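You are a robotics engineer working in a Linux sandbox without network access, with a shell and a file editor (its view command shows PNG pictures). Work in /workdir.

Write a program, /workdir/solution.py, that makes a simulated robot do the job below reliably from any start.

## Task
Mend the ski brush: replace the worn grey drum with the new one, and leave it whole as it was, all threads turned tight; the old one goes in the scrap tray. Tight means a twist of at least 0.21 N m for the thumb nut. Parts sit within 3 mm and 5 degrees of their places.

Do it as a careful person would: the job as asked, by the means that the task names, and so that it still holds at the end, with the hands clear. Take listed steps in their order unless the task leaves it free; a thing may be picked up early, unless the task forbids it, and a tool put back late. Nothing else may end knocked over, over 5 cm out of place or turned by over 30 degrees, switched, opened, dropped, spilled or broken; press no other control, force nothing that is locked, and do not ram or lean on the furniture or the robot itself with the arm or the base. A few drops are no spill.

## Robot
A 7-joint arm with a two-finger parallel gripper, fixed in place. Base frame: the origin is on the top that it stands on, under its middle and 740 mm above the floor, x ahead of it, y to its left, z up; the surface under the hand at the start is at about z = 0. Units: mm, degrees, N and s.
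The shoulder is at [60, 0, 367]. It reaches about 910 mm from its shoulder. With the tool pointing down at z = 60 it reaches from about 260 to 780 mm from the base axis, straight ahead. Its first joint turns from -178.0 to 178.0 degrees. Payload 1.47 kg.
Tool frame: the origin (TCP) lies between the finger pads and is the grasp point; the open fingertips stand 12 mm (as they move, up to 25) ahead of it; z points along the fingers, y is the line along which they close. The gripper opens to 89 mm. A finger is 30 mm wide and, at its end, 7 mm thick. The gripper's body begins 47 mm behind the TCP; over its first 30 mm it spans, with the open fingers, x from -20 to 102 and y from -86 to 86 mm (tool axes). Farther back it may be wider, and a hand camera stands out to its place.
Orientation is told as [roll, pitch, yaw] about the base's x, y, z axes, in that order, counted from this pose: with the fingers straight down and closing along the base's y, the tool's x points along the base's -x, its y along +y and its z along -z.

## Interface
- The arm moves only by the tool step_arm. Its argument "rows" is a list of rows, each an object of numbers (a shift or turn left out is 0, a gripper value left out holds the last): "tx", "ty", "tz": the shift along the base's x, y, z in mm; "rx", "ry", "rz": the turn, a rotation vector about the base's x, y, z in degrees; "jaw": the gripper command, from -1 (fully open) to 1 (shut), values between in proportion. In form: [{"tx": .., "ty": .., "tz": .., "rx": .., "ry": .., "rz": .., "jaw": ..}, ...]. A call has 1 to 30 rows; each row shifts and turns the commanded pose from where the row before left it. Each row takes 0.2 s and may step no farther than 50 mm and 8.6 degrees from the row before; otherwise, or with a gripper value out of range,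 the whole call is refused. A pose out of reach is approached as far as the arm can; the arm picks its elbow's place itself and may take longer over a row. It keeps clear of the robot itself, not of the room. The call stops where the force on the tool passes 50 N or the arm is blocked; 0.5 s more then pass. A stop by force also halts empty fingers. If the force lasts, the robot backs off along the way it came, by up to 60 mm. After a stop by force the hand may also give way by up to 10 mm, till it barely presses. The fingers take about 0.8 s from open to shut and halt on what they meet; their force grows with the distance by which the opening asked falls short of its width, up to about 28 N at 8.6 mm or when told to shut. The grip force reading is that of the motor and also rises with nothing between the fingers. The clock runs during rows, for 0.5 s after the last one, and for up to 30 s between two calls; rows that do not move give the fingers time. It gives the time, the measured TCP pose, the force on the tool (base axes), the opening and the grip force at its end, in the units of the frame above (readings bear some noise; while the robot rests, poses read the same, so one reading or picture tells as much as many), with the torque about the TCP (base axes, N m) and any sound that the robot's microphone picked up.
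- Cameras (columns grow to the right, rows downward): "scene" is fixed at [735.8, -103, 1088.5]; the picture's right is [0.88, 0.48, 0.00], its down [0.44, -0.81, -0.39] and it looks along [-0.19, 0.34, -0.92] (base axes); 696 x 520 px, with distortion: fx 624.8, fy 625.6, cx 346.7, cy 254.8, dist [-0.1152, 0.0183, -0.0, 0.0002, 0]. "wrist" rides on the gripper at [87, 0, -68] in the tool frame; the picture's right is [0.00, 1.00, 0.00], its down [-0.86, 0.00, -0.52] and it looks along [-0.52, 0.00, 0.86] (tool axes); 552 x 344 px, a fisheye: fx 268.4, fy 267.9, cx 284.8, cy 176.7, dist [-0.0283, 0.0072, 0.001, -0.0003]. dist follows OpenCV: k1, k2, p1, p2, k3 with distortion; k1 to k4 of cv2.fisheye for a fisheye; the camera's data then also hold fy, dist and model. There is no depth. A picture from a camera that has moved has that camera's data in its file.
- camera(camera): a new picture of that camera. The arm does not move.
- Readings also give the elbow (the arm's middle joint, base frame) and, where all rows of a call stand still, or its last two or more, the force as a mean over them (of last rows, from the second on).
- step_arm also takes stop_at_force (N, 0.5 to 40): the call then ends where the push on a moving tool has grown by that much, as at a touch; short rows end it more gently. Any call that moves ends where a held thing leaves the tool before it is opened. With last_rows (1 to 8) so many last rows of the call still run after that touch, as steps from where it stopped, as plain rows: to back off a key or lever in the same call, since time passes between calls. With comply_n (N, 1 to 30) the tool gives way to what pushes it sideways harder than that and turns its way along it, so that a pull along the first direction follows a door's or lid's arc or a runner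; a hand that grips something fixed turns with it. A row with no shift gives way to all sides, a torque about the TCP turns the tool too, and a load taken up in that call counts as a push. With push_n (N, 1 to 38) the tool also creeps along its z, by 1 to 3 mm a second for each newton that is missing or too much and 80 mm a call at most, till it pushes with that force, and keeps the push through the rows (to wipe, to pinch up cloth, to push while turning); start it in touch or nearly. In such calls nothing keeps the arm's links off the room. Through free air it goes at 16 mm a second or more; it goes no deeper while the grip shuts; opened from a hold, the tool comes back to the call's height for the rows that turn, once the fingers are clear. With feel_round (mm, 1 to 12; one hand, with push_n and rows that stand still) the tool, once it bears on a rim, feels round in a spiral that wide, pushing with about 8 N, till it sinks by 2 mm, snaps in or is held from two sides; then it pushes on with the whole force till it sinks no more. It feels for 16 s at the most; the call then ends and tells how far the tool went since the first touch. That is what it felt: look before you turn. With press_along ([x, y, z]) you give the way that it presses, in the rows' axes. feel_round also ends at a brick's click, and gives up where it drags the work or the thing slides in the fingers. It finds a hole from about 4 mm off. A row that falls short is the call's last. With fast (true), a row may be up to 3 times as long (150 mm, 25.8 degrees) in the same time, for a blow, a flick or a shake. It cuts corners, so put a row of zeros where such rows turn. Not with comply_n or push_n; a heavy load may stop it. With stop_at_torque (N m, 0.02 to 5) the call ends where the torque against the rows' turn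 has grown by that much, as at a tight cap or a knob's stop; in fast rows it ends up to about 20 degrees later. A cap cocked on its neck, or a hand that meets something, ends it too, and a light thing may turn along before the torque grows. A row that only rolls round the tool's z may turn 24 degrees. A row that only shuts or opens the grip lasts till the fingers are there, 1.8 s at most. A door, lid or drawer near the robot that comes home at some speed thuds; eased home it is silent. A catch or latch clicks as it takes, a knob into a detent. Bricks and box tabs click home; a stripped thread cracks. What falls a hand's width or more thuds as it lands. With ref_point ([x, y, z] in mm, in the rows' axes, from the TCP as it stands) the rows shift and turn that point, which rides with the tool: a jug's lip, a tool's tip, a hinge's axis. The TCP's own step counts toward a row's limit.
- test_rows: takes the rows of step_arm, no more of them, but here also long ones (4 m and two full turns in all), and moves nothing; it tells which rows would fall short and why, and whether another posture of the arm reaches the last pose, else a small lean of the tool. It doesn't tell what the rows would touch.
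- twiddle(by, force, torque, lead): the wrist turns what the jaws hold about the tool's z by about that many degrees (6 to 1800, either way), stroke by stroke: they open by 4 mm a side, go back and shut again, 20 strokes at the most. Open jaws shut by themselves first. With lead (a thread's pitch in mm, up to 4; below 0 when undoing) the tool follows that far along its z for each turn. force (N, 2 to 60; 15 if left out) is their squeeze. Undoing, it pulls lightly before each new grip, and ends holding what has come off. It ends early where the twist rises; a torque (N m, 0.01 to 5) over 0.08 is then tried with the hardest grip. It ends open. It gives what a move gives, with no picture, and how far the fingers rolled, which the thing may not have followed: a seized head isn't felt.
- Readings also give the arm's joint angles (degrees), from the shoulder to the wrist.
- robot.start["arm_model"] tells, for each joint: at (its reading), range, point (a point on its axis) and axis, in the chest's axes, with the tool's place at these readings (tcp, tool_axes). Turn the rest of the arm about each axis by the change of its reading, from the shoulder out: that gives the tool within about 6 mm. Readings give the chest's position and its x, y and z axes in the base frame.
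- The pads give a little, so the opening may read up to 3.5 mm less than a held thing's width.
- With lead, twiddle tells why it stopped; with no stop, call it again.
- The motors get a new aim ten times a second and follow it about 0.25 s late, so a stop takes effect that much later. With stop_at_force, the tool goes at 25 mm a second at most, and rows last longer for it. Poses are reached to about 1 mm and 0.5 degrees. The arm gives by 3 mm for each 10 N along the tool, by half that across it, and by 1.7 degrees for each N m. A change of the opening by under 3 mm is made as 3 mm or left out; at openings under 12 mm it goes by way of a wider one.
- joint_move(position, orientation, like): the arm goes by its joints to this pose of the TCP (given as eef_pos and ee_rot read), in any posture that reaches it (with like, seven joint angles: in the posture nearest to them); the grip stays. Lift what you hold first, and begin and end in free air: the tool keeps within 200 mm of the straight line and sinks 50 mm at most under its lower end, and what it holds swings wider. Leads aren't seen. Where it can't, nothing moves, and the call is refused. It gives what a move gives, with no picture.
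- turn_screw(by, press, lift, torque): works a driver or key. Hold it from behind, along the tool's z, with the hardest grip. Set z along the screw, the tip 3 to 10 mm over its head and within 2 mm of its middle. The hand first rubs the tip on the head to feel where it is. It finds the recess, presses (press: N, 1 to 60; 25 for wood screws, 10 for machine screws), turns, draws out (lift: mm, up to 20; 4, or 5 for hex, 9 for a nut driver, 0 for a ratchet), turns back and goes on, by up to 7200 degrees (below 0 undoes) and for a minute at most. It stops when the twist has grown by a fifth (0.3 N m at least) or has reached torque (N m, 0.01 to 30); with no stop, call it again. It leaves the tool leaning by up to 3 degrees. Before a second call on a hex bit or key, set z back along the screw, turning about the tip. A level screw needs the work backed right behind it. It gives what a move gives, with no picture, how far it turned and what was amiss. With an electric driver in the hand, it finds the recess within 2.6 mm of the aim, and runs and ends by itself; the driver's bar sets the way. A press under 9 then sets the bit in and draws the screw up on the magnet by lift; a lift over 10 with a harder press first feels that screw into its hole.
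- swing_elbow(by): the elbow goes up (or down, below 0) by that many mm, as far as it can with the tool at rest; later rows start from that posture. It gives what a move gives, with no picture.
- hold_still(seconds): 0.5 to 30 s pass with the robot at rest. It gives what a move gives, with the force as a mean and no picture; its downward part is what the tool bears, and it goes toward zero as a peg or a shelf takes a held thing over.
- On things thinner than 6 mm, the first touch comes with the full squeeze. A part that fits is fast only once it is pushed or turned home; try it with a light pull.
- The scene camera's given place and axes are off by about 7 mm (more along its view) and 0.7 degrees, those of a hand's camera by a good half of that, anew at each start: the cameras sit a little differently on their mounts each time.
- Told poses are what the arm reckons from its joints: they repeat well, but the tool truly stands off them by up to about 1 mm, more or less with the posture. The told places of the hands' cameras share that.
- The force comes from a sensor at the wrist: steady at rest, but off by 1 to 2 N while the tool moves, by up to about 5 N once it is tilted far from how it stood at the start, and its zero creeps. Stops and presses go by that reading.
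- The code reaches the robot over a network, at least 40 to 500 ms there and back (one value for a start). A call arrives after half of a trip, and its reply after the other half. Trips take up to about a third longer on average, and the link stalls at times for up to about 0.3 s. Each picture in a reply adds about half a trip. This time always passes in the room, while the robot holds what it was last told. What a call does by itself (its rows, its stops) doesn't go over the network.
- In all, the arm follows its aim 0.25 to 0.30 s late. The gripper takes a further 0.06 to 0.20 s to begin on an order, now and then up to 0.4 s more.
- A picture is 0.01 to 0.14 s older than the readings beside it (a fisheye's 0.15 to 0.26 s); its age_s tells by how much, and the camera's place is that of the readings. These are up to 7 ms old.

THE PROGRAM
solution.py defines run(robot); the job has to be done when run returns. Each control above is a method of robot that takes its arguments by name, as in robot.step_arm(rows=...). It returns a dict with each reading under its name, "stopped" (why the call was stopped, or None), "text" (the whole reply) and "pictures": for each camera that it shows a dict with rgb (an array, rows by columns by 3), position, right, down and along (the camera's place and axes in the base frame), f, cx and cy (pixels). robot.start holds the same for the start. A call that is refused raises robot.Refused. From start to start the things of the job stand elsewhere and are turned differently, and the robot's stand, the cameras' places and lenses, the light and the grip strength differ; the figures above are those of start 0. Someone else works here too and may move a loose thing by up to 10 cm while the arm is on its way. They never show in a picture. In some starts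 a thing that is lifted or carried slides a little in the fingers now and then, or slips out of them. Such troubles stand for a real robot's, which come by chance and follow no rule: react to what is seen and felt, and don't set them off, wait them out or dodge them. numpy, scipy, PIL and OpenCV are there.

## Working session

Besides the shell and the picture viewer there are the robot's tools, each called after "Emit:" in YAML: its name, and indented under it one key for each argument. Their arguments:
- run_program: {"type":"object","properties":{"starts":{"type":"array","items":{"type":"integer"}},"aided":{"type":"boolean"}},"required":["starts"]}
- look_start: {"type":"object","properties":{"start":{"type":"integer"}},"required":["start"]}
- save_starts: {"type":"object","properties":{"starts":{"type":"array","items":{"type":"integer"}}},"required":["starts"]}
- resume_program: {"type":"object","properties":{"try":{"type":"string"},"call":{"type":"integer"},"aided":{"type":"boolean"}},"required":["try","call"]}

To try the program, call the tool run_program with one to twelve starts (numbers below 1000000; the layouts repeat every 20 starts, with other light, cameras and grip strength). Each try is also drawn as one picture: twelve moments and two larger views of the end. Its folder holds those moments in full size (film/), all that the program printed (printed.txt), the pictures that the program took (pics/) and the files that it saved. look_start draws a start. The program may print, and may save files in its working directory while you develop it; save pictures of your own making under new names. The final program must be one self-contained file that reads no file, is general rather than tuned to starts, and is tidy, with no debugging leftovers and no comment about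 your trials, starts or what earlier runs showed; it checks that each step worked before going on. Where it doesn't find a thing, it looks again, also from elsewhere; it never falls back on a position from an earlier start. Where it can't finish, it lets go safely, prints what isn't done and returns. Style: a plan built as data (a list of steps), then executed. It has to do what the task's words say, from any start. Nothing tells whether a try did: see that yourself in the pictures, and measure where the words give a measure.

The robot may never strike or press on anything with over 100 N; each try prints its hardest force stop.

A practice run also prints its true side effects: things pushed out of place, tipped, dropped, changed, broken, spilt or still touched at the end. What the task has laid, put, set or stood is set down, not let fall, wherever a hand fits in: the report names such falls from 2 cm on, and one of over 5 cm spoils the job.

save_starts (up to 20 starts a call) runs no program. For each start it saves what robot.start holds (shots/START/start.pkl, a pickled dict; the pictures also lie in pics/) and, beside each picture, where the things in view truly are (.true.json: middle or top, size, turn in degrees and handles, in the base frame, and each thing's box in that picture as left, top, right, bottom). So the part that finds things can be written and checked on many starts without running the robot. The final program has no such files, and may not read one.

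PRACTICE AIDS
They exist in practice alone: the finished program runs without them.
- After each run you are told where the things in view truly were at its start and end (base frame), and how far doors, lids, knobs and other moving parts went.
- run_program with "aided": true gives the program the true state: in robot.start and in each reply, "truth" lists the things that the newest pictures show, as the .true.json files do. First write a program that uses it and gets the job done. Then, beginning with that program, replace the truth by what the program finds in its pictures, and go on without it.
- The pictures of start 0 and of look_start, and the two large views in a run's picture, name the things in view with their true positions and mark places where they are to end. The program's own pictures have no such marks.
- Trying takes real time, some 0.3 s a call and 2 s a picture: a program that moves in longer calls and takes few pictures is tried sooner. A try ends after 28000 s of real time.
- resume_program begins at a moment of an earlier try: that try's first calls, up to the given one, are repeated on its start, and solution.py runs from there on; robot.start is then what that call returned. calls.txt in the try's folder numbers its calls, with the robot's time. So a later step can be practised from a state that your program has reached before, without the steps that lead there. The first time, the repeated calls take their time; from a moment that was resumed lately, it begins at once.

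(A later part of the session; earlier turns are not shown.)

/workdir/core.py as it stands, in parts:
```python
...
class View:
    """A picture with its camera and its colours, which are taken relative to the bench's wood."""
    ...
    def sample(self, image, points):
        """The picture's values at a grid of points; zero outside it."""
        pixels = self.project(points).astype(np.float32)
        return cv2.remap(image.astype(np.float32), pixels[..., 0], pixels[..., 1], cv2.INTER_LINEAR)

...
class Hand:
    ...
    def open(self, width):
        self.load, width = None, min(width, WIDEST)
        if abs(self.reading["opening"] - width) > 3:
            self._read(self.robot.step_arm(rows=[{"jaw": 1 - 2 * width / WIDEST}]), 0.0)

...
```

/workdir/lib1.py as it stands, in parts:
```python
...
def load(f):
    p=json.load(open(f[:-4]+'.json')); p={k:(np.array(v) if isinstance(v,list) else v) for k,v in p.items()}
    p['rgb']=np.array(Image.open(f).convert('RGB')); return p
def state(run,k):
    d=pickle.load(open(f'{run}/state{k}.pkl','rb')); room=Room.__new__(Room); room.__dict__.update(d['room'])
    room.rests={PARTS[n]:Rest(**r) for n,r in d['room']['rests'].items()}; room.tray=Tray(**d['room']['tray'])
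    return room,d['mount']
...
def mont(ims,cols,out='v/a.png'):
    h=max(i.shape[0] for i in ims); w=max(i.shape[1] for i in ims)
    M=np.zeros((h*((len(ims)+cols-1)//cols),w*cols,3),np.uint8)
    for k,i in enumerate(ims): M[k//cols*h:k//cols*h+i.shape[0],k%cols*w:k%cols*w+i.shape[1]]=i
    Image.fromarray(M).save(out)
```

```bash
cd /workdir && cat src/p2_view.py
```

```text
# ---------------------------------------------------------------- pictures

def hulls(mask):
    """The mask with its patches filled out to their convex outlines."""
    filled = mask.astype(np.uint8)
    for outline in cv2.findContours(filled, cv2.RETR_EXTERNAL, cv2.CHAIN_APPROX_SIMPLE)[0]:
        cv2.fillConvexPoly(filled, cv2.convexHull(outline), 1)
    return filled > 0


class View:
    """A picture with its camera and its colours, which are taken relative to the bench's wood."""

    def __init__(self, picture, mount=np.zeros(6)):
        self.picture = picture
        self.rgb = picture["rgb"].astype(np.float32)
        self.focal = np.array([picture["f"], picture.get("fy", picture["f"])])
        self.centre = np.array([picture["cx"], picture["cy"]])
        self.dist = np.array(picture.get("dist", np.zeros(5)), float)
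        self.fisheye = picture.get("model") == "fisheye"
        self.remount(mount)
        self._classify()

    def remount(self, mount):
        """Correct the camera's told place by a shift and a turn in its own axes."""
        told = np.column_stack([self.picture[k] for k in ("right", "down", "along")])
        self.position = self.picture["position"] + told @ mount[:3]
        self.axes = told @ Rotation.from_rotvec(mount[3:], degrees=True).as_matrix()

    def _classify(self):
        logs = np.log(cv2.GaussianBlur(self.rgb, (0, 0), 0.7) + 8)
        rg, gb, light = logs[..., 0] - logs[..., 1], logs[..., 1] - logs[..., 2], logs.mean(-1)
        woody = (rg > 0.05) & (rg < 0.45) & (gb > 0.22) & (gb < 0.7) & (light > np.percentile(light, 50))
        if not woody.any():
            raise Trouble("the bench is not in the picture")
        rg, gb, light = (c - np.median(c[woody]) for c in (rg, gb, light))
        self.yellow = hulls((gb - rg > 0.25) & (gb > 0.2) & (light > -1.2))  # glare bleaches the nut's middle
        self.red = (rg - gb > 0.42) & (rg > 0.25) & (light > -1.6)
        self.reddish = (rg - gb > 0.2) & (rg > 0.04)
        self.blue = (rg + gb < -0.95) & (light > -1.6)
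        self.wood = (gb + 0.25 * light > -0.2) & (light > -1.3) & (np.abs(gb - rg) < 0.25)
        self.dark = (light < -0.7) & ~self.wood
        self.ruddiness = cv2.GaussianBlur(rg - gb, (0, 0), 2.0)
        self.paints = {"yellow": self.yellow, "red": self.red, "blue": self.blue}

    def project(self, points):
        local = (np.asarray(points) - self.position) @ self.axes
        d = self.dist
        if self.fisheye:
            off = np.maximum(np.hypot(local[..., 0], local[..., 1]), 1e-9)
            t = np.arctan2(off, local[..., 2])
            bent = np.where(t < 1.4, t * np.polyval([d[3], d[2], d[1], d[0], 1], t * t), t)
            flat = local[..., :2] * (bent / off)[..., None]
        else:
            flat = np.clip(local[..., :2] / np.maximum(local[..., 2:], 1.0), -1.2, 1.2)
            flat = flat * np.polyval([d[4], d[1], d[0], 1], (flat ** 2).sum(-1))[..., None]
        return flat * self.focal + self.centre

    def on_plane(self, pixels, z):
        """Where the rays through these pixels meet the level plane at z."""
        flat = ((np.asarray(pixels, float) - self.centre) / self.focal).reshape(-1, 1, 2)
        undistort = cv2.fisheye.undistortPoints if self.fisheye else cv2.undistortPoints
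        flat = undistort(flat, np.eye(3), self.dist).reshape(-1, 2)
        rays = np.column_stack([flat, np.ones(len(flat))]) @ self.axes.T
        points = self.position + rays * ((z - self.position[2]) / np.minimum(rays[:, 2:], -0.02))
        return points.reshape(np.shape(pixels)[:-1] + (3,))

    def scale(self, point):
        """Pixels to the millimetre at this point."""
        return self.focal[0] / np.linalg.norm(point - self.position)

    def sample(self, image, points):
        """The picture's values at a grid of points; zero outside it."""
        pixels = self.project(points).astype(np.float32)
        return cv2.remap(image.astype(np.float32), pixels[..., 0], pixels[..., 1], cv2.INTER_LINEAR)

    def patch(self, image, point, reach, step=0.25):
        """A level square round a point, seen from above, and its offsets as complex numbers."""
        x, y = np.meshgrid(*[np.arange(-reach, reach + step / 2, step)] * 2)
        return self.sample(image, point + np.dstack([x, y, 0 * x])), x + 1j * y

    def open_field(self):
        """The pixels that neither the fingers nor the lens's rim can hide."""
        rows, columns = np.indices(self.wood.shape)
        x, y = (columns - self.centre[0]) / self.focal[0], (rows - self.centre[1]) / self.focal[1]
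        if not self.fisheye:
            return np.ones(self.wood.shape, bool)
        return (np.hypot(x, y) < 0.98) & ((y < 0.13) | ((np.abs(x) < 0.3) & (y < 0.4)))

    def silhouette(self, body, corner=(0, 0), shape=None):
        mask = np.zeros(shape or self.wood.shape, np.uint8)
        for piece in body:
            pixels = np.round((self.project(piece) - corner) * 16).astype(np.int32)
            cv2.fillConvexPoly(mask, cv2.convexHull(pixels), 255, cv2.LINE_AA, 4)
        return mask

    def share(self, mask, body):
        """How much of a body's silhouette the mask covers."""
        inside = (self.silhouette(body) > 127) & self.open_field()
        return mask[inside].mean() if inside.any() else 0.0

    def share_round(self, mask, body):
        """How much of a band 10 mm wide round a body's silhouette the mask covers."""
        distance = ndimage.distance_transform_edt(self.silhouette(body) < 128) / self.scale(body[0].mean(0))
        band = (distance > 2) & (distance < 12)
        return mask[band].mean() if band.any() else 1.0

    def blobs(self, mask, z, least, most):
        """Points at height z behind the mask's patches whose area, in square mm, is in this range."""
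        _, _, stats, middles = cv2.connectedComponentsWithStats(mask.astype(np.uint8))
        found = [(self.on_plane(m, z), s[cv2.CC_STAT_AREA]) for s, m in zip(stats[1:], middles[1:]) if s[4] > 20]
        return [p for p, area in found if least < area / self.scale(p) ** 2 < most]

    def fit(self, mask, known, model, starts):
        """Lay the silhouette of model(x, y, heading) over a mask; the best score (to 1) and arguments."""
        points = np.vstack(model(*starts[0]))
        scale = self.scale(points.mean(0))
        pixels, size = self.project(points), np.array(mask.shape[::-1])
        low = np.clip(pixels.min(0) - 35 * scale, 0, size).astype(int)
        high = np.clip(pixels.max(0) + 35 * scale, 0, size).astype(int)
        if np.any(high - low < 8):
            return 0.0, starts[0]
        window = np.s_[low[1]:high[1], low[0]:high[0]]
        weight = known[window].astype(np.float32)
        target = cv2.GaussianBlur(mask[window].astype(np.float32), (0, 0), 0.8) * weight
        fringe = cv2.getStructuringElement(cv2.MORPH_ELLIPSE, (2 * int(5 * scale + 1) + 1,) * 2)

        def misfit(arguments):
            inner = self.silhouette(model(*arguments), low, weight.shape).astype(np.float32) / 255
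            outer = cv2.dilate(inner, fringe) - inner
            filled = (target * inner).sum() / max((weight * inner).sum(), 0.6 * inner.sum(), 1)
            return (target * outer).sum() / max((weight * outer).sum(), 1) - filled

        results = [optimize.minimize(misfit, s, method="Nelder-Mead", options=dict(
            initial_simplex=np.vstack([s, s + np.diag([5.0, 5.0, 15.0])]), xatol=0.15, fatol=2e-3, maxfev=150))
            for s in map(np.array, starts)]
        best = min(results, key=lambda r: r.fun)
        return -best.fun, best.x

    def bore(self, part, top):
        """The middle of the hole in a part's upper face, and the heading of a corner of it, or None."""
        red, green, blue = np.moveaxis(self.rgb, -1, 0)
        paint = {"yellow": (red + green) / 2 - blue, "red": red, "blue": blue, "grey": green}[part.colour]
        edge, cut = (9.5, 0.7) if part.hexagon else (8.5, 0.55)
        for reach in (edge + 3, edge, edge):
            values, offsets = self.patch(paint, top, edge + 5)
            radius = np.abs(offsets)
            ring = (radius > edge) & (radius < edge + 4)
            darkness = np.clip((cut - values / max(np.percentile(values[ring], 60), 1.0)) / 0.2 + 0.5, 0, 1)
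            hole = darkness * (radius < reach)
            if hole.sum() < 100:
                return None
            shift = (hole * offsets).sum() / hole.sum()
            top = top + [shift.real, shift.imag, 0]
        if abs(shift) > 0.7 or not 0.12 + 2 * darkness[ring].mean() < hole[radius < edge].mean() < 0.85:
            return None
        sixfold = (hole * ((offsets - shift) / np.maximum(radius, 4)) ** 6).sum()
        return top, np.degrees(np.angle(sixfold)) / 6

    def shows_hub(self, top):
        """Whether the nut's hub stands round the hole at this point: its wall shows as a darker arc."""
        _, depth, radius = NUT.shape[0]
        toward = np.degrees(np.arctan2(*(self.position - top)[1::-1]))
        arc = np.array([[level(toward + a) for a in range(-50, 51, 5)]])
        face, wall, ledge = (self.sample(self.rgb[..., 0], top + (radius + 1.75 * k) * arc - (k + 1) * depth / 2 * UP)
                             for k in (-1, 0, 1))
        return np.median(wall / np.maximum(face, ledge + 1)) < 0.89


def find_brushes(view):
    """Points on the bench over which a yellow nut tops a dark stack, the likeliest first."""
    found = []
    for point in view.blobs(view.yellow, NUT.seat + NUT.height / 2, 350, 1800):
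        foot = at_height(point, 0)
        stack = [p + foot + part.seat * UP for part in (OLD, WHITE, GRIP) for p in part.pieces()]
        base = [cylinder(0, BASE_HEIGHT, 0.6 * BASE_RADIUS) + foot]
        score = view.share(view.dark | view.yellow, stack) + view.share(view.dark | view.blue, base)
        if score > 0.9 and 200 < apart(foot, (0, 0)) < 800:
            found.append((score, foot))
    return [foot for _, foot in sorted(found, key=lambda f: -f[0])]


def find_nut_hole(view, brush):
    """The point on the nut's upper face where its hole shows, or None."""
    points = view.blobs(view.yellow, NUT.seat + NUT.height / 2, 350, 1800)
    start = min(points, key=lambda p: apart(p, brush), default=None)
    if start is None or apart(start, brush) > 70:
        return None
    score, (x, y, _) = view.fit(view.yellow, np.ones_like(view.yellow),
                                lambda x, y, _: resting(NUT, (x, y), NUT.seat).body(NUT), [(*start[:2], 0.0)])
    hole = view.bore(NUT, np.array([x, y, NUT.seat + NUT.height])) if score > 0.5 else None
    return hole and hole[0]


def calibrate(sightings):
    """From (view, point) sightings of the nut's hole: the hand camera's mount, the hole, the worst miss."""
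    pixels = [view.project(point) for view, point in sightings]
    start = np.r_[np.zeros(6), np.median([point for _, point in sightings], axis=0)]

    def misses(x):
        for view, _ in sightings:
            view.remount(x[:6])
        return np.array([(view.project(x[6:]) - seen) / view.scale(x[6:])
                         for (view, _), seen in zip(sightings, pixels)])

    def residuals(x):
        return np.r_[misses(x).ravel() / 0.4, x[:3] / 6.0, x[3:6] / 0.5, (x[8] - start[8]) / 1.0]

    x = optimize.least_squares(residuals, start, loss="soft_l1", f_scale=2.0).x
    return x[:6], x[6:], np.linalg.norm(misses(x), axis=1).max()


def find_tray(view, near=None):
    points = view.blobs(view.red & view.open_field(), TRAY_RIM / 2, 3500, 26000)
    fits = [view.fit(view.red, view.open_field(), lambda x, y, a: Tray(np.array([x, y, 0]), a).body(),
                     [(p[0], p[1], a) for a in (0.0, 45.0, 90.0, 135.0)])
            for p in points if near is None or apart(p, near) < 200]
    score, (x, y, heading) = max(fits, key=lambda f: f[0], default=(0, (0, 0, 0)))
    return Tray(np.array([x, y, 0.0]), heading) if score > 0.65 else None


def find_part(view, part, near, known, tray):
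    """How the part rests among the known pixels, the match nearest to a point; None if there is none."""
    trayed = view.reddish & (view.silhouette(tray.body()) > 0)
    mask = view.yellow if part is NUT else ndimage.binary_fill_holes(~view.wood & ~trayed)
    speck = cv2.getStructuringElement(cv2.MORPH_ELLIPSE, (2 * int(5 * view.scale(at_height(near, 0))) + 1,) * 2)
    area = np.pi * part.radius ** 2
    points = view.blobs(cv2.morphologyEx(np.uint8(mask & known), cv2.MORPH_OPEN, speck),
                        part.height / 2, 0.3 * area, 4 * area)
    if part.hexagon and part.colour in view.paints:
        points += view.blobs(view.paints[part.colour] & known, part.height, 350, 1300)
    foreign = np.any([paint for colour, paint in view.paints.items() if colour != part.colour], axis=0) & ~trayed
    found = []
    for point in sorted(points, key=lambda p: apart(p, near))[:6]:
        score, rest = match_part(view, part, point, TRAY_FLOOR * tray.holds(point), mask, known)
        body = rest.body(part)
        if score > 0.55 and view.share(foreign, body) < 0.15 and view.share_round(mask, body) < 0.45:
            found.append((score - apart(rest.middle, near) / 1000, rest))
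    return max(found, key=lambda f: f[0], default=(0, None))[1]


def match_part(view, part, point, floor, mask, known):
    """The part's best fitting rest near a point, with its score; a bore seen from above settles it."""
    matches = []
    for lean in part.leans:
        headings = range(0, 180 if part.reversible else 360, 60) if lean % 180 else [0]
        score, (x, y, heading) = view.fit(
            mask, known, lambda x, y, a: resting(part, (x, y), floor, lean, a).body(part),
            [(point[0], point[1], a) for a in headings])
        rest = resting(part, (x, y), floor, lean, heading)
        bore = lean == 0 and part is not GRIP and view.bore(part, rest.middle + part.height / 2 * UP)
        if bore and score > 0.55:
            flipped = part is NUT and view.shows_hub(bore[0])
            return score + 0.2, Rest(bore[0] - part.height / 2 * UP, 180 if flipped else 0, corner=bore[1])
        matches.append((score, rest))
    return max(matches, key=lambda m: m[0])
```

```bash
cd /workdir && cat lg.sh lg2.sh; ls runs | tail -15; for s in 28 36 21 39; do echo == $s; cat runs/014_start$s/printed.txt | cut -c1-220 | head -40; done
```

```text
#!/bin/bash
# usage: lg.sh run_dir from_regex to_regex
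awk -v a="$2" -v b="$3" '$0~a{f=1} f&&$0~b&&n>0{exit} f{print;n++}' $1/log.txt | grep -v "hold_\|^[a-z]" | sed -e 's/ J \[.*\] / /; s/step_ //; s/stopped in row/STOP/; s/the force on the tool changed.*/force/; s/the torque grew.*/torque/; s/stop_at_//; s/^ *//' -e "s/'//g" | cut -c1-${4:-170}
#!/bin/bash
# compact log without plain moves; usage: lg2.sh run from to [part]
./lg.sh $1 "$2" "$3" 400 | grep -v "^# [0-9]* {n: [0-9]*} .*op [0-9.]* $" | sed -E "s/^# ([0-9]+) camera (\w+) pic ([0-9]+).*(${4:-zzz}\[[^]]*\]y[-0-9.]*t[0-9]*).*/#\1 \2 p\3 \4/; s/^# ([0-9]+) camera (\w+) pic ([0-9]+).*/#\1 \2 p\3/" | cut -c1-150
013_start3
013_start6
013_start9
014_start20
014_start21
014_start23
014_start26
014_start28
014_start29
014_start30
014_start35
014_start36
014_start37
014_start38
014_start39
== 28
injected thumb nut z 262
unscrew the thumb nut: dropped
unscrew the thumb nut: the arm did not get there: stopped in row 10: the force on the tool passed its limit at 94 N (the readings are from after the stop); the commanded pose is now the measured one
unscrew the thumb nut: the arm did not get there: stopped in row 10: the force on the tool passed its limit at 60 N (the readings are from after the stop); the commanded pose is now the measured one
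unscrew the thumb nut: the arm did not get there: stopped in row 10: the force on the tool passed its limit at 110 N (the readings are from after the stop); the commanded pose is now the measured one
unscrew the thumb nut: the arm did not get there: stopped in row 10: the force on the tool passed its limit at 60 N (the readings are from after the stop); the commanded pose is now the measured one
unscrew the thumb nut: the arm did not get there: stopped in row 10: the force on the tool passed its limit at 97 N (the readings are from after the stop); the commanded pose is now the measured one
unscrew the thumb nut: the arm did not get there: stopped in row 10: the force on the tool passed its limit at 58 N (the readings are from after the stop); the commanded pose is now the measured one
Not done: unscrew the thumb nut; take off the grip; take off the white drum; put the worn drum in the scrap tray; put on the new drum; put on the white drum; put on the grip; screw the thumb nut on tight; see that the wo
t 325.7 calls 170 pics 22 cpu 14
== 36
injected thumb nut z 262
unscrew the thumb nut: dropped
unscrew the thumb nut: the arm did not get there: stopped in row 11: the force on the tool passed its limit at 68 N (the readings are from after the stop); the commanded pose is now the measured one
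unscrew the thumb nut: the arm did not get there: stopped in row 11: the force on the tool passed its limit at 114 N (the readings are from after the stop); the commanded pose is now the measured one
unscrew the thumb nut: the arm did not get there: stopped in row 11: the force on the tool passed its limit at 68 N (the readings are from after the stop); the commanded pose is now the measured one
unscrew the thumb nut: the arm did not get there: out of reach
unscrew the thumb nut: the arm did not get there: stopped in row 11: the force on the tool passed its limit at 61 N (the readings are from after the stop); the commanded pose is now the measured one
unscrew the thumb nut: the arm did not get there: stopped in row 10: the force on the tool passed its limit at 79 N (the readings are from after the stop); the commanded pose is now the measured one
Not done: unscrew the thumb nut; take off the grip; take off the white drum; put the worn drum in the scrap tray; put on the new drum; put on the white drum; put on the grip; screw the thumb nut on tight; see that the wo
t 448.0 calls 255 pics 34 cpu 14
== 21
injected thumb nut z 243
unscrew the thumb nut: dropped
injected grip z 216
take off the grip: dropped
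injected white drum z 206
take off the white drum: dropped
injected worn drum z 245
put the worn drum in the scrap tray: dropped
put on the new drum: the new drum does not stand free
put on the new drum: the new drum slipped out of the fingers
injected white drum z 267
put on the white drum: dropped
put on the grip: the grip slipped out of the fingers
injected thumb nut z 73
screw the thumb nut on tight: dropped
The brush is mended and the worn drum is in the scrap tray.
t 1242.6 calls 782 pics 81 cpu 36
== 39
injected grip z 269
take off the grip: dropped
injected white drum z 92
take off the white drum: dropped
injected worn drum z 234
put the worn drum in the scrap tray: dropped
put the worn drum in the scrap tray: the worn drum is out of reach
put the worn drum in the scrap tray: the worn drum is out of reach
put the worn drum in the scrap tray: the arm did not get there: out of reach
put the worn drum in the scrap tray: the worn drum is out of reach
put the worn drum in the scrap tray: the arm did not get there: out of reach
put the worn drum in the scrap tray: the worn drum is out of reach
Not done: put the worn drum in the scrap tray; put on the new drum; put on the white drum; put on the grip; screw the thumb nut on tight; see that the worn drum is still in the tray; take the hand away
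t 572.9 calls 406 pics 49 cpu 29
```

```bash
cd /workdir && cat lib1.py; cat kin.py | head -60; ls runs/014_start28; cat shots/0/pics/*scene*.true.json 2>/dev/null | head -c 3000 || ls shots/0
```

```text
import sys, pickle, json, glob, re
from PIL import Image
exec(open('/workdir/core.py').read())
np.set_printoptions(precision=2, suppress=True, linewidth=200)
PARTS = {p.name: p for p in (OLD, NEW, WHITE, GRIP, NUT)}
SHORT = dict(old=OLD, new=NEW, white=WHITE, grip=GRIP, nut=NUT)
def load(f):
    p=json.load(open(f[:-4]+'.json')); p={k:(np.array(v) if isinstance(v,list) else v) for k,v in p.items()}
    p['rgb']=np.array(Image.open(f).convert('RGB')); return p
def state(run,k):
    d=pickle.load(open(f'{run}/state{k}.pkl','rb')); room=Room.__new__(Room); room.__dict__.update(d['room'])
    room.rests={PARTS[n]:Rest(**r) for n,r in d['room']['rests'].items()}; room.tray=Tray(**d['room']['tray'])
    return room,d['mount']
def pics(run):
    """(file, step, truth dict, follows) for each picture the program took"""
    files=sorted(glob.glob(run+'/pics/*.png'),key=lambda f:int(f.split('/')[-1].split('_')[0]))
    files=[f for f in files if not f.split('/')[-1].startswith('000')]
    out=[];step=0;lines=open(run+'/log.txt').read().split('\n');part=None
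    for i,l in enumerate(lines):
        m=re.match(r'\s*STEP (\d+)',l)
        if m: step=int(m[1])
        m=re.match(r'\s*> (examine|grasp|find)\s+(worn drum|new drum|white drum|grip|thumb nut)',l)
        if m: part=PARTS[m[2]]
        m=re.match(r'\s*# \d+ camera \w+ pic (\d+)',l)
        if m:
            tr={n:(np.array(eval(c)),float(y),float(t)) for n,c,y,t in re.findall(r'(\w+)(\[[^\]]*\])y(-?[\d.]+)t(\d+)',l)}
            out.append((files[int(m[1])-1],step,tr,part,lines[i+1].strip()))
    return out
def chan(v):
    logs = np.log(cv2.GaussianBlur(v.rgb, (0, 0), 0.7) + 8)
    rg, gb, light = logs[..., 0] - logs[..., 1], logs[..., 1] - logs[..., 2], logs.mean(-1)
    woody = (rg > 0.05) & (rg < 0.45) & (gb > 0.22) & (gb < 0.7) & (light > np.percentile(light, 50))
    return [c - np.median(c[woody]) for c in (rg, gb, light)]
def mont(ims,cols,out='v/a.png'):
    h=max(i.shape[0] for i in ims); w=max(i.shape[1] for i in ims)
    M=np.zeros((h*((len(ims)+cols-1)//cols),w*cols,3),np.uint8)
    for k,i in enumerate(ims): M[k//cols*h:k//cols*h+i.shape[0],k%cols*w:k%cols*w+i.shape[1]]=i
    Image.fromarray(M).save(out)
import numpy as np, pickle
from scipy.spatial.transform import Rotation as Rot
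class Kin:
    def __init__(s, st):
        m = st['arm_model']; s.q0 = np.array(m['at']); s.rng = np.array(m['range'])
        s.pts = np.array(m['point']) + st['chest position']; s.ax = np.array(m['axis']); s.ax /= np.linalg.norm(s.ax, axis=1)[:, None]
        s.tcp = np.array(m['tcp']) + st['chest position']; s.Rt = np.array(m['tool_axes']).T
    def fk(s, q):
        R = np.eye(3); t = np.zeros(3); P = []; Ax = []
        for p, a, d in zip(s.pts, s.ax, np.radians(q - s.q0)):
            P.append(R @ p + t); Ax.append(R @ a)
            K = np.array([[0, -a[2], a[1]], [a[2], 0, -a[0]], [-a[1], a[0], 0]])
            Rj = np.eye(3) + np.sin(d) * K + (1 - np.cos(d)) * K @ K
            t = t + R @ (p - Rj @ p); R = R @ Rj
        return R @ s.tcp + t, R @ s.Rt, np.array(P), np.array(Ax)
    def ik(s, p, R, q, pref=None, it=80):
        q = np.array(q, float)
        for i in range(it):
            p1, R1, P, A = s.fk(q)
            e = np.r_[p - p1, 200 * Rot.from_matrix(R @ R1.T).as_rotvec()]
            J = np.r_[np.cross(A, p1 - P).T, 200 * A.T]
            Ji = J.T @ np.linalg.inv(J @ J.T + 25 * np.eye(6))
            dq = Ji @ e
            if pref is not None and i < it - 10: dq += (np.eye(7) - np.linalg.pinv(J) @ J) @ np.radians(pref - q) * 0.3
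            dq *= min(1, 0.3 / max(np.abs(dq).max(), 1e-9))
            q = np.clip(q + np.degrees(dq), s.rng[:, 0] + 3, s.rng[:, 1] - 3)
        return q, np.linalg.norm(e), np.linalg.svd(J)[1][-1], P
calls.txt
film
film.png
log.txt
pics
printed.txt
solution.py
state1.pkl
{"time_s": 0.0, "things": [{"name": "new drum", "centre": [637.0, 231.0, 21.0], "size": [55.0, 55.0, 42.0], "yaw": 143.0, "tilt": 0, "foot_top_z": [0.0, 42.0], "box": [360, 295, 391, 330]}, {"name": "white nylon drum", "centre": [430.0, 270.0, 103.0], "size": [55.0, 55.0, 42.0], "yaw": 0.0, "tilt": 0, "foot_top_z": [82.0, 124.0], "box": [266, 222, 299, 244]}, {"name": "brush grip", "centre": [430.0, 270.0, 150.0], "size": [54.0, 54.0, 52.0], "yaw": 0.0, "tilt": 0, "foot_top_z": [124.0, 176.0], "box": [266, 207, 298, 235]}, {"name": "thumb nut", "centre": [430.0, 270.0, 185.0], "size": [32.0, 32.0, 18.0], "yaw": 0.0, "tilt": 0, "foot_top_z": [176.0, 194.0], "box": [268, 192, 289, 214]}, {"name": "worn grey drum", "centre": [430.0, 270.0, 61.0], "size": [55.0, 55.0, 42.0], "yaw": 0.0, "tilt": 0, "foot_top_z": [40.0, 82.0], "box": [269, 231, 300, 253]}, {"name": "roto scrap", "top": [200.0, 310.0, 4.0], "size": [116.0, 106.0], "yaw": 0.0}]}
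```

```bash
cd /workdir && ./lg2.sh runs/014_start28 "INJECT" "recover" nut | head -40;  ./lg.sh runs/014_start28 "INJECT" "NOTHING" 220 | sed -n 1,60p; echo; ./lg2.sh runs/014_start36 "INJECT" "XXX" nut | head -50
```

```text
INJECT drop thumb nut [ 372.6 -150.7  261.1]
SOUND [heard: thud]
<! set_down Trouble(dropped)
<! take_off Trouble(dropped)
INJECT drop thumb nut [ 372.6 -150.7  261.1]
# 100 {n: 4} t 194.2 [358.5, -160.9, 261.9] [0.0, 0.1, -73.8] F [-0.1, 0.1, 0.0] Mz 0.0 op 44.0 
SOUND [heard: thud]
# 101 {n: 2} t 196.2 [358.7, -161.0, 261.9] [0.0, 0.1, -73.8] F [0.0, -0.1, 0.1] Mz 0.01 op 0.0 
<! set_down Trouble(dropped)
<! take_off Trouble(dropped)
> recover 
# 102 {n: 1} t 198.1 [358.7, -160.9, 261.8] [0.0, 0.1, -73.8] F [-0.2, 0.0, -0.1] Mz 0.01 op 88.8 
# 103 {n: 1} t 199.2 [358.4, -160.8, 271.2] [0.1, 0.0, -73.8] F [-0.4, -0.2, -0.2] Mz 0.0 op 88.8 
> take_off  thumb nut
> find  thumb nut
> examine  thumb nut [ 358.7 -161.     9. ]
# 105 {n: 3} t 201.3 [357.7, -140.8, 237.5] [0.0, 0.0, -88.5] F [-0.6, 0.2, 0.0] Mz 0.0 op 88.8 
# 107 camera wrist pic 11 new[623.0, -299.0, 21.0]y-169.0t0 white[425.0, -113.0, 103.0]y-45.0t0 grip[425.0, -113.0, 150.0]y-45.0t0 nut[361.0, -85.0, 16.0]y118.0t90 old[425.0, -113.0, 61.0]y-45.0t0
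< spot Rest([361.3 -86.1  15.7] l90 h28 cNone)
# 109 {n: 24} t 210.2 [365.8, -105.5, 237.8] [0.0, 0.1, 104.1] F [-0.4, 0.0, 0.2] Mz 0.0 op 88.8 
# 111 camera wrist pic 12 new[623.0, -299.0, 21.0]y-169.0t0 white[425.0, -113.0, 103.0]y-45.0t0 grip[425.0, -113.0, 150.0]y-45.0t0 nut[361.0, -85.0, 16.0]y118.0t90 old[425.0, -113.0, 61.0]y-45.0t0
< spot Rest([361.  -85.4  15.7] l90 h384 cNone)
< examine Rest([361.1 -85.7  15.7] l90 h386 cNone)
< find Rest([361.1 -85.7  15.7] l90 h386 cNone)
> put_right  thumb nut Rest([361.1 -85.7  15.7] l90 h386 cNone)
> grasp_anyhow  thumb nut Rest([361.1 -85.7  15.7] l90 h386 cNone)
> grasp  thumb nut Rest([361.1 -85.7  15.7] l90 h386 cNone) Pose([361.1 -85.7  27. ] d120 t0) (12.0, 75.0)
# 113 {n: 10} t 217.0 [380.3, -84.8, 126.7] [-3.9, 2.8, 106.1] F [-4.0, -0.3, 6.0] Mz -0.01 op 86.4 STOP 10: the force on the tool passed its limit at 94 N (the readings are from after the stop); the 
<! grasp Trouble(the arm did not get there: STOP 10: the force on the tool passed its limit at 94 N (the readings are from after the stop); the commanded pose is now the measured one)
<! grasp_anyhow Trouble(the arm did not get there: STOP 10: the force on the tool passed its limit at 94 N (the readings are from after the stop); the commanded pose is now the measured one)
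<! put_right Trouble(the arm did not get there: STOP 10: the force on the tool passed its limit at 94 N (the readings are from after the stop); the commanded pose is now the measured one)
<! take_off Trouble(the arm did not get there: STOP 10: the force on the tool passed its limit at 94 N (the readings are from after the stop); the commanded pose is now the measured one)
> recover 
# 114 {n: 3} t 218.7 [383.0, -84.1, 238.4] [0.8, 2.3, 106.3] F [-0.3, -0.1, -0.6] Mz 0.0 op 88.8 
> take_off  thumb nut
> find  thumb nut
> examine  thumb nut [361.1 -85.7  15.7]
# 116 {n: 3} t 220.8 [369.0, -105.2, 238.1] [0.7, -0.6, 104.2] F [-0.4, 0.3, 0.2] Mz 0.0 op 88.8 
# 118 camera wrist pic 13 new[623.0, -299.0, 21.0]y-169.0t0 white[424.0, -113.0, 103.0]y-47.0t0 grip[424.0, -113.0, 150.0]y-47.0t0 nut[361.0, -85.0, 16.0]y118.0t90 old[424.0, -113.0, 61.0]y-47.0t0
< spot Rest([361.1 -85.3  15.7] l90 h27 cNone)
# 120 {n: 29} t 231.2 [358.7, -65.5, 129.9] [0.8, -0.8, -75.7] F [-0.3, -0.4, 0.4] Mz 0.01 op 88.8 
# 122 camera wrist pic 14 new[623.0, -299.0, 21.0]y-169.0t0 white[424.0, -113.0, 103.0]y-47.0t0 grip[424.0, -113.0, 150.0]y-47.0t0 nut[361.0, -85.0, 16.0]y118.0t90 old[424.0, -113.0, 61.0]y-47.0t0
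< spot Rest([361.3 -85.7  15.7] l90 h381 cNone)
< examine Rest([361.2 -85.5  15.7] l90 h384 cNone)
< find Rest([361.2 -85.5  15.7] l90 h384 cNone)
> put_right  thumb nut Rest([361.2 -85.5  15.7] l90 h384 cNone)
> grasp_anyhow  thumb nut Rest([361.2 -85.5  15.7] l90 h384 cNone)
> grasp  thumb nut Rest([361.2 -85.5  15.7] l90 h384 cNone) Pose([361.2 -85.5  27. ] d300 t0) (12.0, 75.0)
# 124 {n: 10} t 237.9 [391.8, -83.7, 129.4] [5.8, -2.8, -74.1] F [0.8, -1.8, 5.6] Mz -0.05 op 87.6 STOP 10: the force on the tool passed its limit at 60 N (the readings are from after the stop); the 
<! grasp Trouble(the arm did not get there: STOP 10: the force on the tool passed its limit at 60 N (the readings are from after the stop); the commanded pose is now the measured one)
<! grasp_anyhow Trouble(the arm did not get there: STOP 10: the force on the tool passed its limit at 60 N (the readings are from after the stop); the commanded pose is now the measured one)
<! put_right Trouble(the arm did not get there: STOP 10: the force on the tool passed its limit at 60 N (the readings are from after the stop); the commanded pose is now the measured one)
<! take_off Trouble(the arm did not get there: STOP 10: the force on the tool passed its limit at 60 N (the readings are from after the stop); the commanded pose is now the measured one)
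> recover 
# 125 {n: 3} t 239.5 [388.7, -82.4, 250.4] [-1.1, -2.4, -73.6] F [-0.3, -0.3, -0.1] Mz 0.0 op 86.4 
> take_off  thumb nut
> find  thumb nut
> examine  thumb nut [361.2 -85.5  15.7]
# 127 {n: 7} t 242.4 [353.7, -64.7, 128.7] [-1.0, 0.5, -75.7] F [-0.3, 0.2, -0.4] Mz 0.01 op 86.4 
# 129 camera wrist pic 15 new[623.0, -299.0, 21.0]y-169.0t0 white[424.0, -113.0, 103.0]y-37.0t0 grip[424.0, -113.0, 150.0]y-37.0t0 nut[361.0, -85.0, 16.0]y118.0t90 old[424.0, -113.0, 61.0]y-43.0t0
< spot Rest([361.  -85.4  15.7] l90 h380 cNone)
# 131 {n: 29} t 252.3 [364.2, -103.9, 236.7] [-0.8, 0.1, 104.1] F [0.0, -0.1, -0.2] Mz 0.0 op 86.4 
# 133 camera wrist pic 16 new[623.0, -299.0, 21.0]y-169.0t0 white[424.0, -113.0, 103.0]y-37.0t0 grip[424.0, -113.0, 150.0]y-37.0t0 nut[361.0, -85.0, 16.0]y118.0t90 old[424.0, -113.0, 61.0]y-43.0t0
< spot Rest([361.  -85.5  15.7] l90 h26 cNone)

INJECT drop thumb nut [ 443.9 -159.   261. ]
SOUND [heard: thud]
<! set_down Trouble(dropped)
<! take_off Trouble(dropped)
> recover 
> take_off  thumb nut
> find  thumb nut
> feel_stack  185.0
< at_shaft Pose([ 459.3 -147.9  213.3] d280 t42)
# 115 {force: 6.0, n: 12} t 216.5 [459.4, -148.3, 213.2] [0.1, -42.1, -100.3] F [0.1, -0.4, -0.7] Mz -0.03 op 19.5 
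> examine  thumb nut [ 431.5 -167.2    9. ]
#121 wrist p11 nut[413.0, -168.0, 9.0]y-1.0t0
< spot Rest([ 414.6 -162.2   15.7] l90 h262 cNone)
#125 wrist p12 nut[413.0, -168.0, 9.0]y-1.0t0
< spot Rest([ 412.3 -167.1    9. ] l0 h0 c24.1)
#129 wrist p13 nut[413.0, -168.0, 9.0]y-1.0t0
< spot Rest([ 410.3 -166.9    9. ] l180 h-4 cNone)
#133 wrist p14 nut[413.0, -168.0, 9.0]y-1.0t0
< spot Rest([ 412.4 -167.1    9. ] l0 h0 c26.5)
< examine Rest([ 412.4 -167.1    9. ] l0 h0 c25.3)
< find Rest([ 412.4 -167.1    9. ] l0 h0 c25.3)
> put_right  thumb nut Rest([ 412.4 -167.1    9. ] l0 h0 c25.3)
> grasp_anyhow  thumb nut Rest([ 412.4 -167.1    9. ] l0 h0 c25.3)
> grasp  thumb nut Rest([ 412.4 -167.1    9. ] l0 h0 c25.3) Pose([ 412.4 -167.1   27. ] d150 t0) (12.0, 75.0)
# 135 {n: 12} t 248.9 [430.4, -159.5, 194.3] [-3.1, 2.6, 126.9] F [-0.9, -1.7, 4.3] Mz -0.03 op 88.0 STOP 11: the force on the tool passed its limit a
<! grasp Trouble(the arm did not get there: STOP 11: the force on the tool passed its limit at 68 N (the readings are from after the stop); the comman
<! grasp_anyhow Trouble(the arm did not get there: STOP 11: the force on the tool passed its limit at 68 N (the readings are from after the stop); the
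<! put_right Trouble(the arm did not get there: STOP 11: the force on the tool passed its limit at 68 N (the readings are from after the stop); the co
<! take_off Trouble(the arm did not get there: STOP 11: the force on the tool passed its limit at 68 N (the readings are from after the stop); the com
> recover 
> take_off  thumb nut
> find  thumb nut
> feel_stack  185.0
< at_shaft Pose([ 459.3 -147.9  213.3] d100 t42)
# 140 {force: 6.0, n: 12} t 258.9 [458.6, -147.6, 211.2] [0.8, -42.1, 79.3] F [0.2, 0.3, 0.6] Mz 0.01 op 20.5 
> examine  thumb nut [ 412.4 -167.1    9. ]
#146 wrist p15 nut[413.0, -168.0, 9.0]y-1.0t0
< spot Rest([ 412.5 -167.1    9. ] l0 h0 c5.4)
#150 wrist p16 nut[413.0, -168.0, 9.0]y-1.0t0
< spot Rest([ 410.6 -159.7   15.7] l90 h-31 cNone)
#154 wrist p17 nut[413.0, -168.0, 9.0]y-1.0t0
< spot Rest([ 410.5 -166.9    9. ] l180 h-15 cNone)
#158 wrist p18 nut[413.0, -168.0, 9.0]y-1.0t0
< spot None
#162 wrist p19 nut[413.0, -168.0, 9.0]y-1.0t0
< spot Rest([ 412.2 -166.9    9. ] l0 h0 c13.1)
< examine Rest([ 412.3 -167.     9. ] l0 h0 c9.2)
< find Rest([ 412.3 -167.     9. ] l0 h0 c9.2)
> put_right  thumb nut Rest([ 412.3 -167.     9. ] l0 h0 c9.2)
> grasp_anyhow  thumb nut Rest([ 412.3 -167.     9. ] l0 h0 c9.2)
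```

View /workdir/runs/014_start28/film.png

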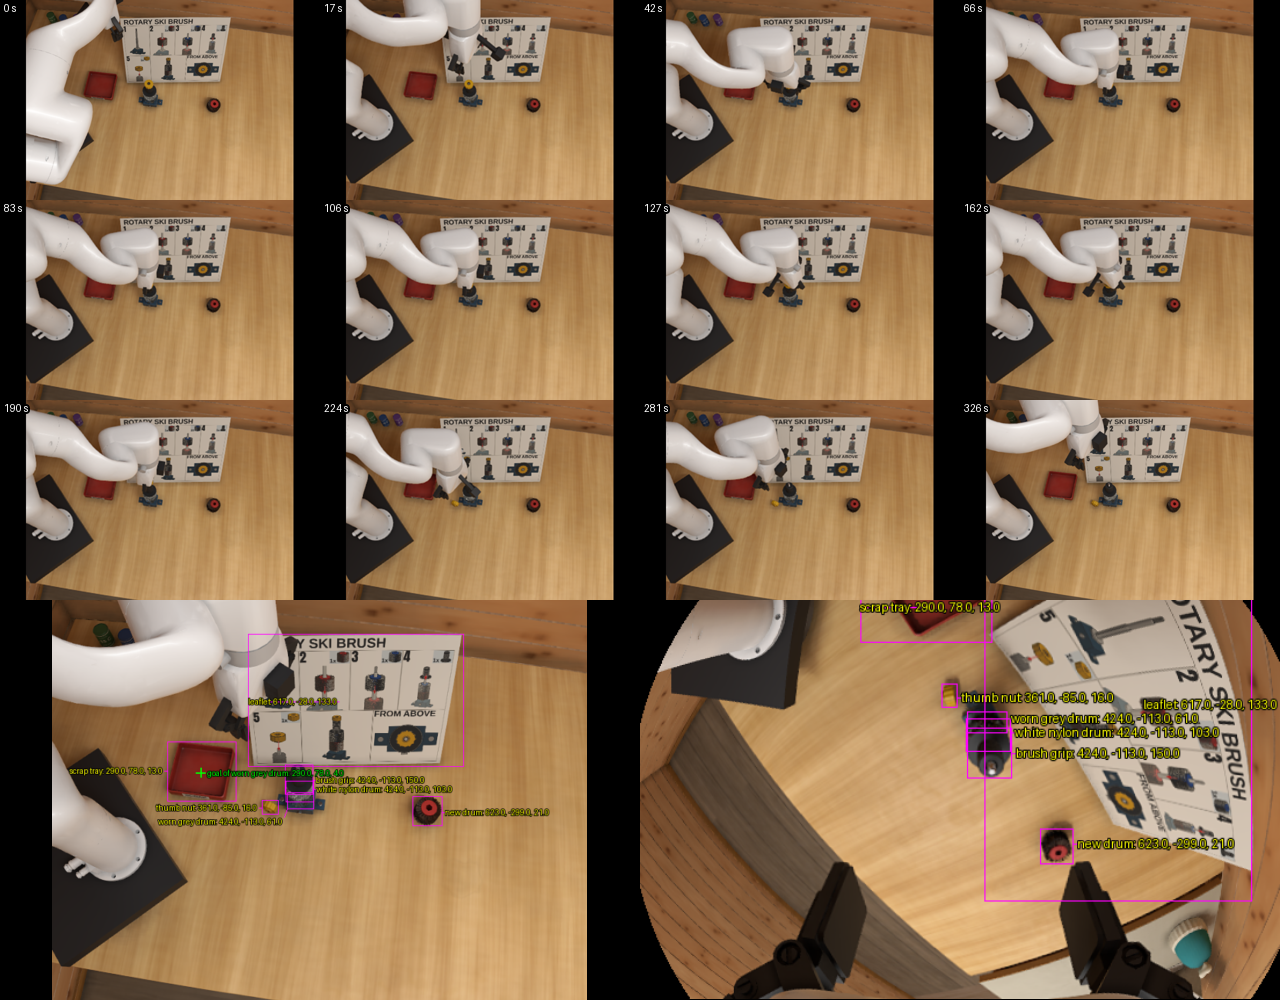

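```bash
cd /workdir && ./lg2.sh runs/014_start21 "STEP 5" "STEP 6" new | head -70; echo; ./lg2.sh runs/014_start39 "INJECT drop worn" "XXX" old | head -50
```

```text
STEP 5 after call 243
> put_on  new drum
> find  new drum
> examine  new drum [649.8 278.5  21. ]
#247 wrist p26
< spot Rest([649.6 278.7  21. ] l0 h0 c10.4)
#251 wrist p27
< spot Rest([649.  278.7  21. ] l0 h0 c9.8)
< examine Rest([649.3 278.7  21. ] l0 h0 c10.1)
< find Rest([649.3 278.7  21. ] l0 h0 c10.1)
# 252 test would fall short: row 2, 3, 4 (row 2: the arm is stretched; short by 12.0 mm and 33.0 degrees; another posture of the arm reaches the last 
# 253 test would fall short: row 2, 3 (row 2: the arm is stretched; short by 11.0 mm and 34.0 degrees; another posture of the arm reaches the last pos
# 254 test would fall short: row 2, 3, 4 (row 2: the arm is stretched; short by 12.0 mm and 30.0 degrees; no clear posture reaches the last pose from 
# 255 test would fall short: row 2, 3 (row 2: the arm is stretched; short by 10.0 mm and 32.0 degrees; another posture of the arm reaches the last pos
# 256 test would fall short: row 2, 3, 4 (row 2: the arm is stretched; short by 11.0 mm and 29.0 degrees; no clear posture reaches the last pose from 
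# 257 test would fall short: row 2 (row 2: the arm is stretched; short by 10.0 mm and 33.0 degrees; another posture of the arm reaches the last pose)
# 258 test would fall short: row 2, 3, 4 (row 2: the arm is stretched; short by 11.0 mm and 25.0 degrees; no clear posture reaches the last pose from 
# 259 test would fall short: row 1, 2, 3 (row 1: the arm is stretched; short by 2.0 mm and 4.0 degrees; no clear posture reaches the last pose from he
# 260 test would fall short: row 1, 2, 3 (row 1: the arm is stretched; short by 2.0 mm and 3.0 degrees; no clear posture reaches the last pose from he
# 261 test would fall short: row 3 (row 3: the arm is stretched; short by 12.0 mm and 43.0 degrees; another posture of the arm reaches the last pose)
# 262 test would fall short: row 2, 3 (row 2: the arm is stretched; short by 27.0 mm and 48.0 degrees; no clear posture reaches the last pose from her
# 263 test would fall short: row 2, 3 (row 2: the arm is stretched; short by 26.0 mm and 42.0 degrees; no clear posture reaches the last pose from her
> put_right  new drum Rest([649.3 278.7  21. ] l0 h0 c10.1)
> grasp_anyhow  new drum Rest([649.3 278.7  21. ] l0 h0 c10.1)
> grasp  new drum Rest([649.3 278.7  21. ] l0 h0 c10.1) Pose([649.3 278.7  27. ] d280 t0) (12.0, 75.0)
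#267 wrist p28
# 268 {force: 6.0, n: 12} t 442.4 [649.3, 278.7, 26.9] [-0.3, 0.1, -54.8] F [0.2, -0.2, -0.1] Mz -0.02 op 88.9 
< grasp_anyhow Pose([649.3 278.7  27. ] d280 t0)
> lift  new drum
# 270 {force: 12.0, n: 3} t 445.5 [649.4, 278.8, 42.2] [-0.2, 0.1, -54.8] F [0.0, -0.3, -0.3] Mz -0.02 op 54.9 
< parking Pose([585.4 193.7  27. ] d250 t0)
> set_down  new drum Pose([585.4 193.7  27. ] d250 t0) Rest([585.4 193.7  21. ] l0 h-35 cNone)
# 273 {force: 5.0, n: 17} t 451.9 [585.7, 193.6, 26.8] [0.2, -0.1, -89.6] F [0.2, -0.3, 0.4] Mz -0.02 op 54.9 STOP 14: force
> release  new drum Rest([585.4 193.7  21. ] l0 h-35 cNone)
> find  new drum
> examine  new drum [585.4 193.7  21. ]
#280 wrist p29
< spot Rest([585.6 193.4  21. ] l0 h0 c-24.5)
#284 wrist p30
< spot Rest([585.6 193.5  21. ] l0 h0 c-24.7)
< examine Rest([585.6 193.4  21. ] l0 h0 c-24.6)
< find Rest([585.6 193.4  21. ] l0 h0 c-24.6)
# 285 test would fall short: row 2, 3 (row 2: the arm is stretched; short by 6.0 mm and 13.0 degrees; no clear posture reaches the last pose from here
# 286 test would fall short: row 3, 4 (row 3: the arm is stretched; short by 7.0 mm and 15.0 degrees; no clear posture reaches the last pose from here
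# 287 test would fall short: row 2, 3 (row 2: the arm is stretched; short by 4.0 mm and 9.0 degrees; no clear posture reaches the last pose from here;
# 288 test would fall short: row 3, 4 (row 3: the arm is stretched; short by 6.0 mm and 16.0 degrees; no clear posture reaches the last pose from here
# 289 test would fall short: row 2, 3 (row 2: the arm is stretched; short by 2.0 mm and 4.0 degrees; no clear posture reaches the last pose from here;
# 290 test would fall short: row 3 (row 3: the arm is stretched; short by 50.0 mm and 0.0 degrees; no clear posture reaches the last pose from here; i
> put_right  new drum Rest([585.6 193.4  21. ] l0 h0 c-24.6)
> grasp_anyhow  new drum Rest([585.6 193.4  21. ] l0 h0 c-24.6)
> grasp  new drum Rest([585.6 193.4  21. ] l0 h0 c-24.6) Pose([585.6 193.4  27. ] d70 t0) (12.0, 75.0)
#294 wrist p31
# 295 {force: 6.0, n: 12} t 475.2 [585.7, 193.6, 27.5] [0.0, 0.0, 90.2] F [0.4, -0.2, 0.3] Mz -0.02 op 88.9 
< grasp_anyhow Pose([585.6 193.4  27. ] d70 t0)
> lift  new drum
# 297 {force: 12.0, n: 3} t 478.8 [585.0, 192.8, 41.7] [0.1, 0.0, 90.2] F [0.2, -0.3, -0.5] Mz 0.0 op 54.9 
< parking Pose([585.4 193.7  27. ] d70 t0)
> set_down  new drum Pose([585.4 193.7  27. ] d70 t0) Rest([585.4 193.7  21. ] l0 h0 cNone)
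# 300 {force: 5.0, n: 17} t 484.2 [586.4, 193.9, 27.4] [0.0, 0.0, 90.2] F [0.3, -0.5, 0.5] Mz -0.03 op 54.9 STOP 15: force
> release  new drum Rest([585.4 193.7  21. ] l0 h0 cNone)
> find  new drum
> examine  new drum [585.4 193.7  21. ]
#307 wrist p32
< spot Rest([586.6 194.   21. ] l0 h0 c-24.4)
#311 wrist p33
< spot Rest([586.4 193.8  21. ] l0 h0 c-23.9)
< examine Rest([586.5 193.9  21. ] l0 h0 c-24.2)
< find Rest([586.5 193.9  21. ] l0 h0 c-24.2)
# 312 test would fall short: row 2, 3 (row 2: the arm is stretched; short by 6.0 mm and 8.0 degrees; no clear posture reaches the last pose from here;
# 313 test would fall short: row 2, 3 (row 2: the arm is stretched; short by 4.0 mm and 6.0 degrees; no clear posture reaches the last pose from here;

INJECT drop worn drum [ 87.2 355.4 248.1]
SOUND [heard: thud]
<! over_tray Trouble(dropped)
<! scrap Trouble(dropped)
> recover 
> scrap  worn drum
> find  worn drum
> examine  worn drum [ 78.3 349.2  21. ]
#172 wrist p15 old[97.0, 230.0, 28.0]y2.0t90
< spot Rest([ 95.8 231.9  27.5] l90 h96 cNone)
#176 wrist p16 old[97.0, 230.0, 28.0]y2.0t90
< spot None
#180 wrist p17 old[97.0, 230.0, 28.0]y2.0t90
< spot Rest([ 96.6 225.4  21. ] l0 h-22 cNone)
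#184 wrist p18 old[97.0, 230.0, 28.0]y2.0t90
< spot None
#188 wrist p19 old[97.0, 230.0, 28.0]y2.0t90
< spot Rest([ 96.1 231.8  27.5] l90 h92 cNone)
< examine Rest([ 95.9 231.9  27.5] l90 h94 cNone)
< find Rest([ 95.9 231.9  27.5] l90 h94 cNone)
> grasp_anyhow  worn drum Rest([ 95.9 231.9  27.5] l90 h94 cNone)
# 189 test would fall short: row 2 (row 2: the arm would meet the robots body; short by 80.0 mm and 0.0 degrees; no clear posture reaches the last pos
# 190 test would fall short: row 2 (row 2: the arm would meet the robots body; short by 80.0 mm and 0.0 degrees; no clear posture reaches the last pos
# 191 test would fall short: row 3 (row 3: the arm would meet the robots body; short by 80.0 mm and 0.0 degrees; no clear posture reaches the last pos
# 192 test would fall short: row 2 (row 2: the arm would meet the robots body; short by 80.0 mm and 0.0 degrees; no clear posture reaches the last pos
# 193 test would fall short: row 3 (row 3: the arm would meet the robots body; short by 80.0 mm and 0.0 degrees; no clear posture reaches the last pos
# 194 test would fall short: row 3 (row 3: the arm would meet the robots body; short by 80.0 mm and 0.0 degrees; no clear posture reaches the last pos
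# 195 test would fall short: row 2 (row 2: the arm would meet the robots body; short by 80.0 mm and 0.0 degrees; no clear posture reaches the last pos
# 196 test would fall short: row 2 (row 2: the arm would meet the robots body; short by 79.0 mm and 0.0 degrees; no clear posture reaches the last pos
# 197 test would fall short: row 3 (row 3: the arm would meet the robots body; short by 80.0 mm and 0.0 degrees; no clear posture reaches the last pos
# 198 test would fall short: row 3 (row 3: the arm would meet the robots body; short by 80.0 mm and 0.0 degrees; no clear posture reaches the last pos
# 199 test would fall short: row 2 (row 2: the arm would meet the robots body; short by 78.0 mm and 0.0 degrees; no clear posture reaches the last pos
# 200 test would fall short: row 3 (row 3: the arm would meet the robots body; short by 80.0 mm and 0.0 degrees; no clear posture reaches the last pos
# 201 test would fall short: row 2 (row 2: the arm would meet the robots body; short by 80.0 mm and 0.0 degrees; no clear posture reaches the last pos
# 202 test would fall short: row 2 (row 2: the arm would meet the robots body; short by 72.0 mm and 0.0 degrees; another posture of the arm reaches th
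<! grasp_anyhow Trouble(the worn drum is out of reach)
<! scrap Trouble(the worn drum is out of reach)
> recover 
> scrap  worn drum
> find  worn drum
> examine  worn drum [ 95.9 231.9  27.5]
#207 wrist p20 old[97.0, 230.0, 28.0]y2.0t90
< spot Rest([ 97.8 228.3  27.5] l90 h9 cNone)
#211 wrist p21 old[97.0, 230.0, 28.0]y2.0t90
< spot None
#215 wrist p22 old[97.0, 230.0, 28.0]y2.0t90
< spot Rest([ 96.7 226.9  21. ] l0 h-96 cNone)
#219 wrist p23 old[97.0, 230.0, 28.0]y2.0t90
< spot None
#223 wrist p24 old[97.0, 230.0, 28.0]y2.0t90
```

```bash
cd /workdir && python -c "
import pickle,numpy as np
st=pickle.load(open('shots/0/start.pkl','rb'))
m=st['arm_model']
for k,v in m.items(): print(k,np.round(v,2).tolist() if not isinstance(v,str) else v)
import glob,json
for s in range(20):
    f=glob.glob(f'shots/{s}/pics/*scene*.true.json')
    if not f: continue
    t={x['name']:x for x in json.load(open(f[0]))['things']}
    b=t.get('thumb nut',{}).get('centre'); n=t.get('new drum',{}).get('centre'); tr=t.get('roto scrap',{}).get('top')
    print(s,b,b and round(np.hypot(*b[:2])),n,n and round(np.hypot(*n[:2])),tr, tr and round(np.hypot(*tr[:2])))
"; ls runs/014_start28/pics | head -30
```

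```text
at [69.09, -33.67, -31.16, 122.16, -16.71, 87.62, -136.92]
range [[-175.0, 175.0], [-116.0, 118.0], [-175.0, 175.0], [-3.0, 181.0], [-175.0, 175.0], [-95.0, 178.0], [-175.0, 175.0]]
point [[60.0, 0.0, 0.0], [60.0, 0.0, 0.0], [2.0, -151.7, 243.9], [40.7, -126.5, 268.8], [308.1, 93.1, 328.8], [308.1, 93.1, 328.8], [363.7, 145.0, 231.8]]
axis [[0.0, 0.0, 1.0], [-0.93, 0.36, 0.0], [-0.2, -0.52, 0.83], [-0.65, 0.71, 0.29], [0.73, 0.68, -0.04], [-0.68, 0.73, -0.0], [0.0, -0.0, -1.0]]
000_scene.json
000_scene.png
000_wrist.json
000_wrist.png
003_wrist.json
003_wrist.png
007_wrist.json
007_wrist.png
011_wrist.json
011_wrist.png
015_wrist.json
015_wrist.png
019_wrist.json
019_wrist.png
023_wrist.json
023_wrist.png
026_wrist.json
026_wrist.png
030_wrist.json
030_wrist.png
034_wrist.json
034_wrist.png
038_wrist.json
038_wrist.png
135_wrist.json
135_wrist.png
139_wrist.json
139_wrist.png
147_wrist.json
147_wrist.pngTraceback (most recent call last):
  File "<string>", line 5, in <module>
    for k,v in m.items(): print(k,np.round(v,2).tolist() if not isinstance(v,str) else v)
                                  ~~~~~~~~^^^^^
    return _wrapfunc(a, 'round', decimals=decimals, out=out)
    return _wrapit(obj, method, *args, **kwds)
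    result = getattr(arr, method)(*args, **kwds)
numpy._core._exceptions._UFuncOutputCastingError: Cannot cast ufunc 'multiply' output from dtype('float64') to dtype('bool') with casting rule 'same_kind'
```

```bash
cd /workdir && python -c "
from lib1 import *
room,mount=state('runs/014_start28',1)
ims=[]
for f in ['003','011','015','026','030','135']:
    v=View(load(f'runs/014_start28/pics/{f}_wrist.png'),mount)
    for z in (0,):
        x,y=np.meshgrid(*[np.arange(-100,100,0.5)]*2)
        P=room.brush+np.dstack([x,-y,0*x+z])
        im=np.dstack([v.sample(v.rgb[...,c],P) for c in range(3)]).astype(np.uint8).copy()
        for r in (40,55,75): cv2.circle(im,(200,200),2*r,(0,255,0),1)
        ims.append(im)
mont(ims,3)
"
```

```text
(no output)
```

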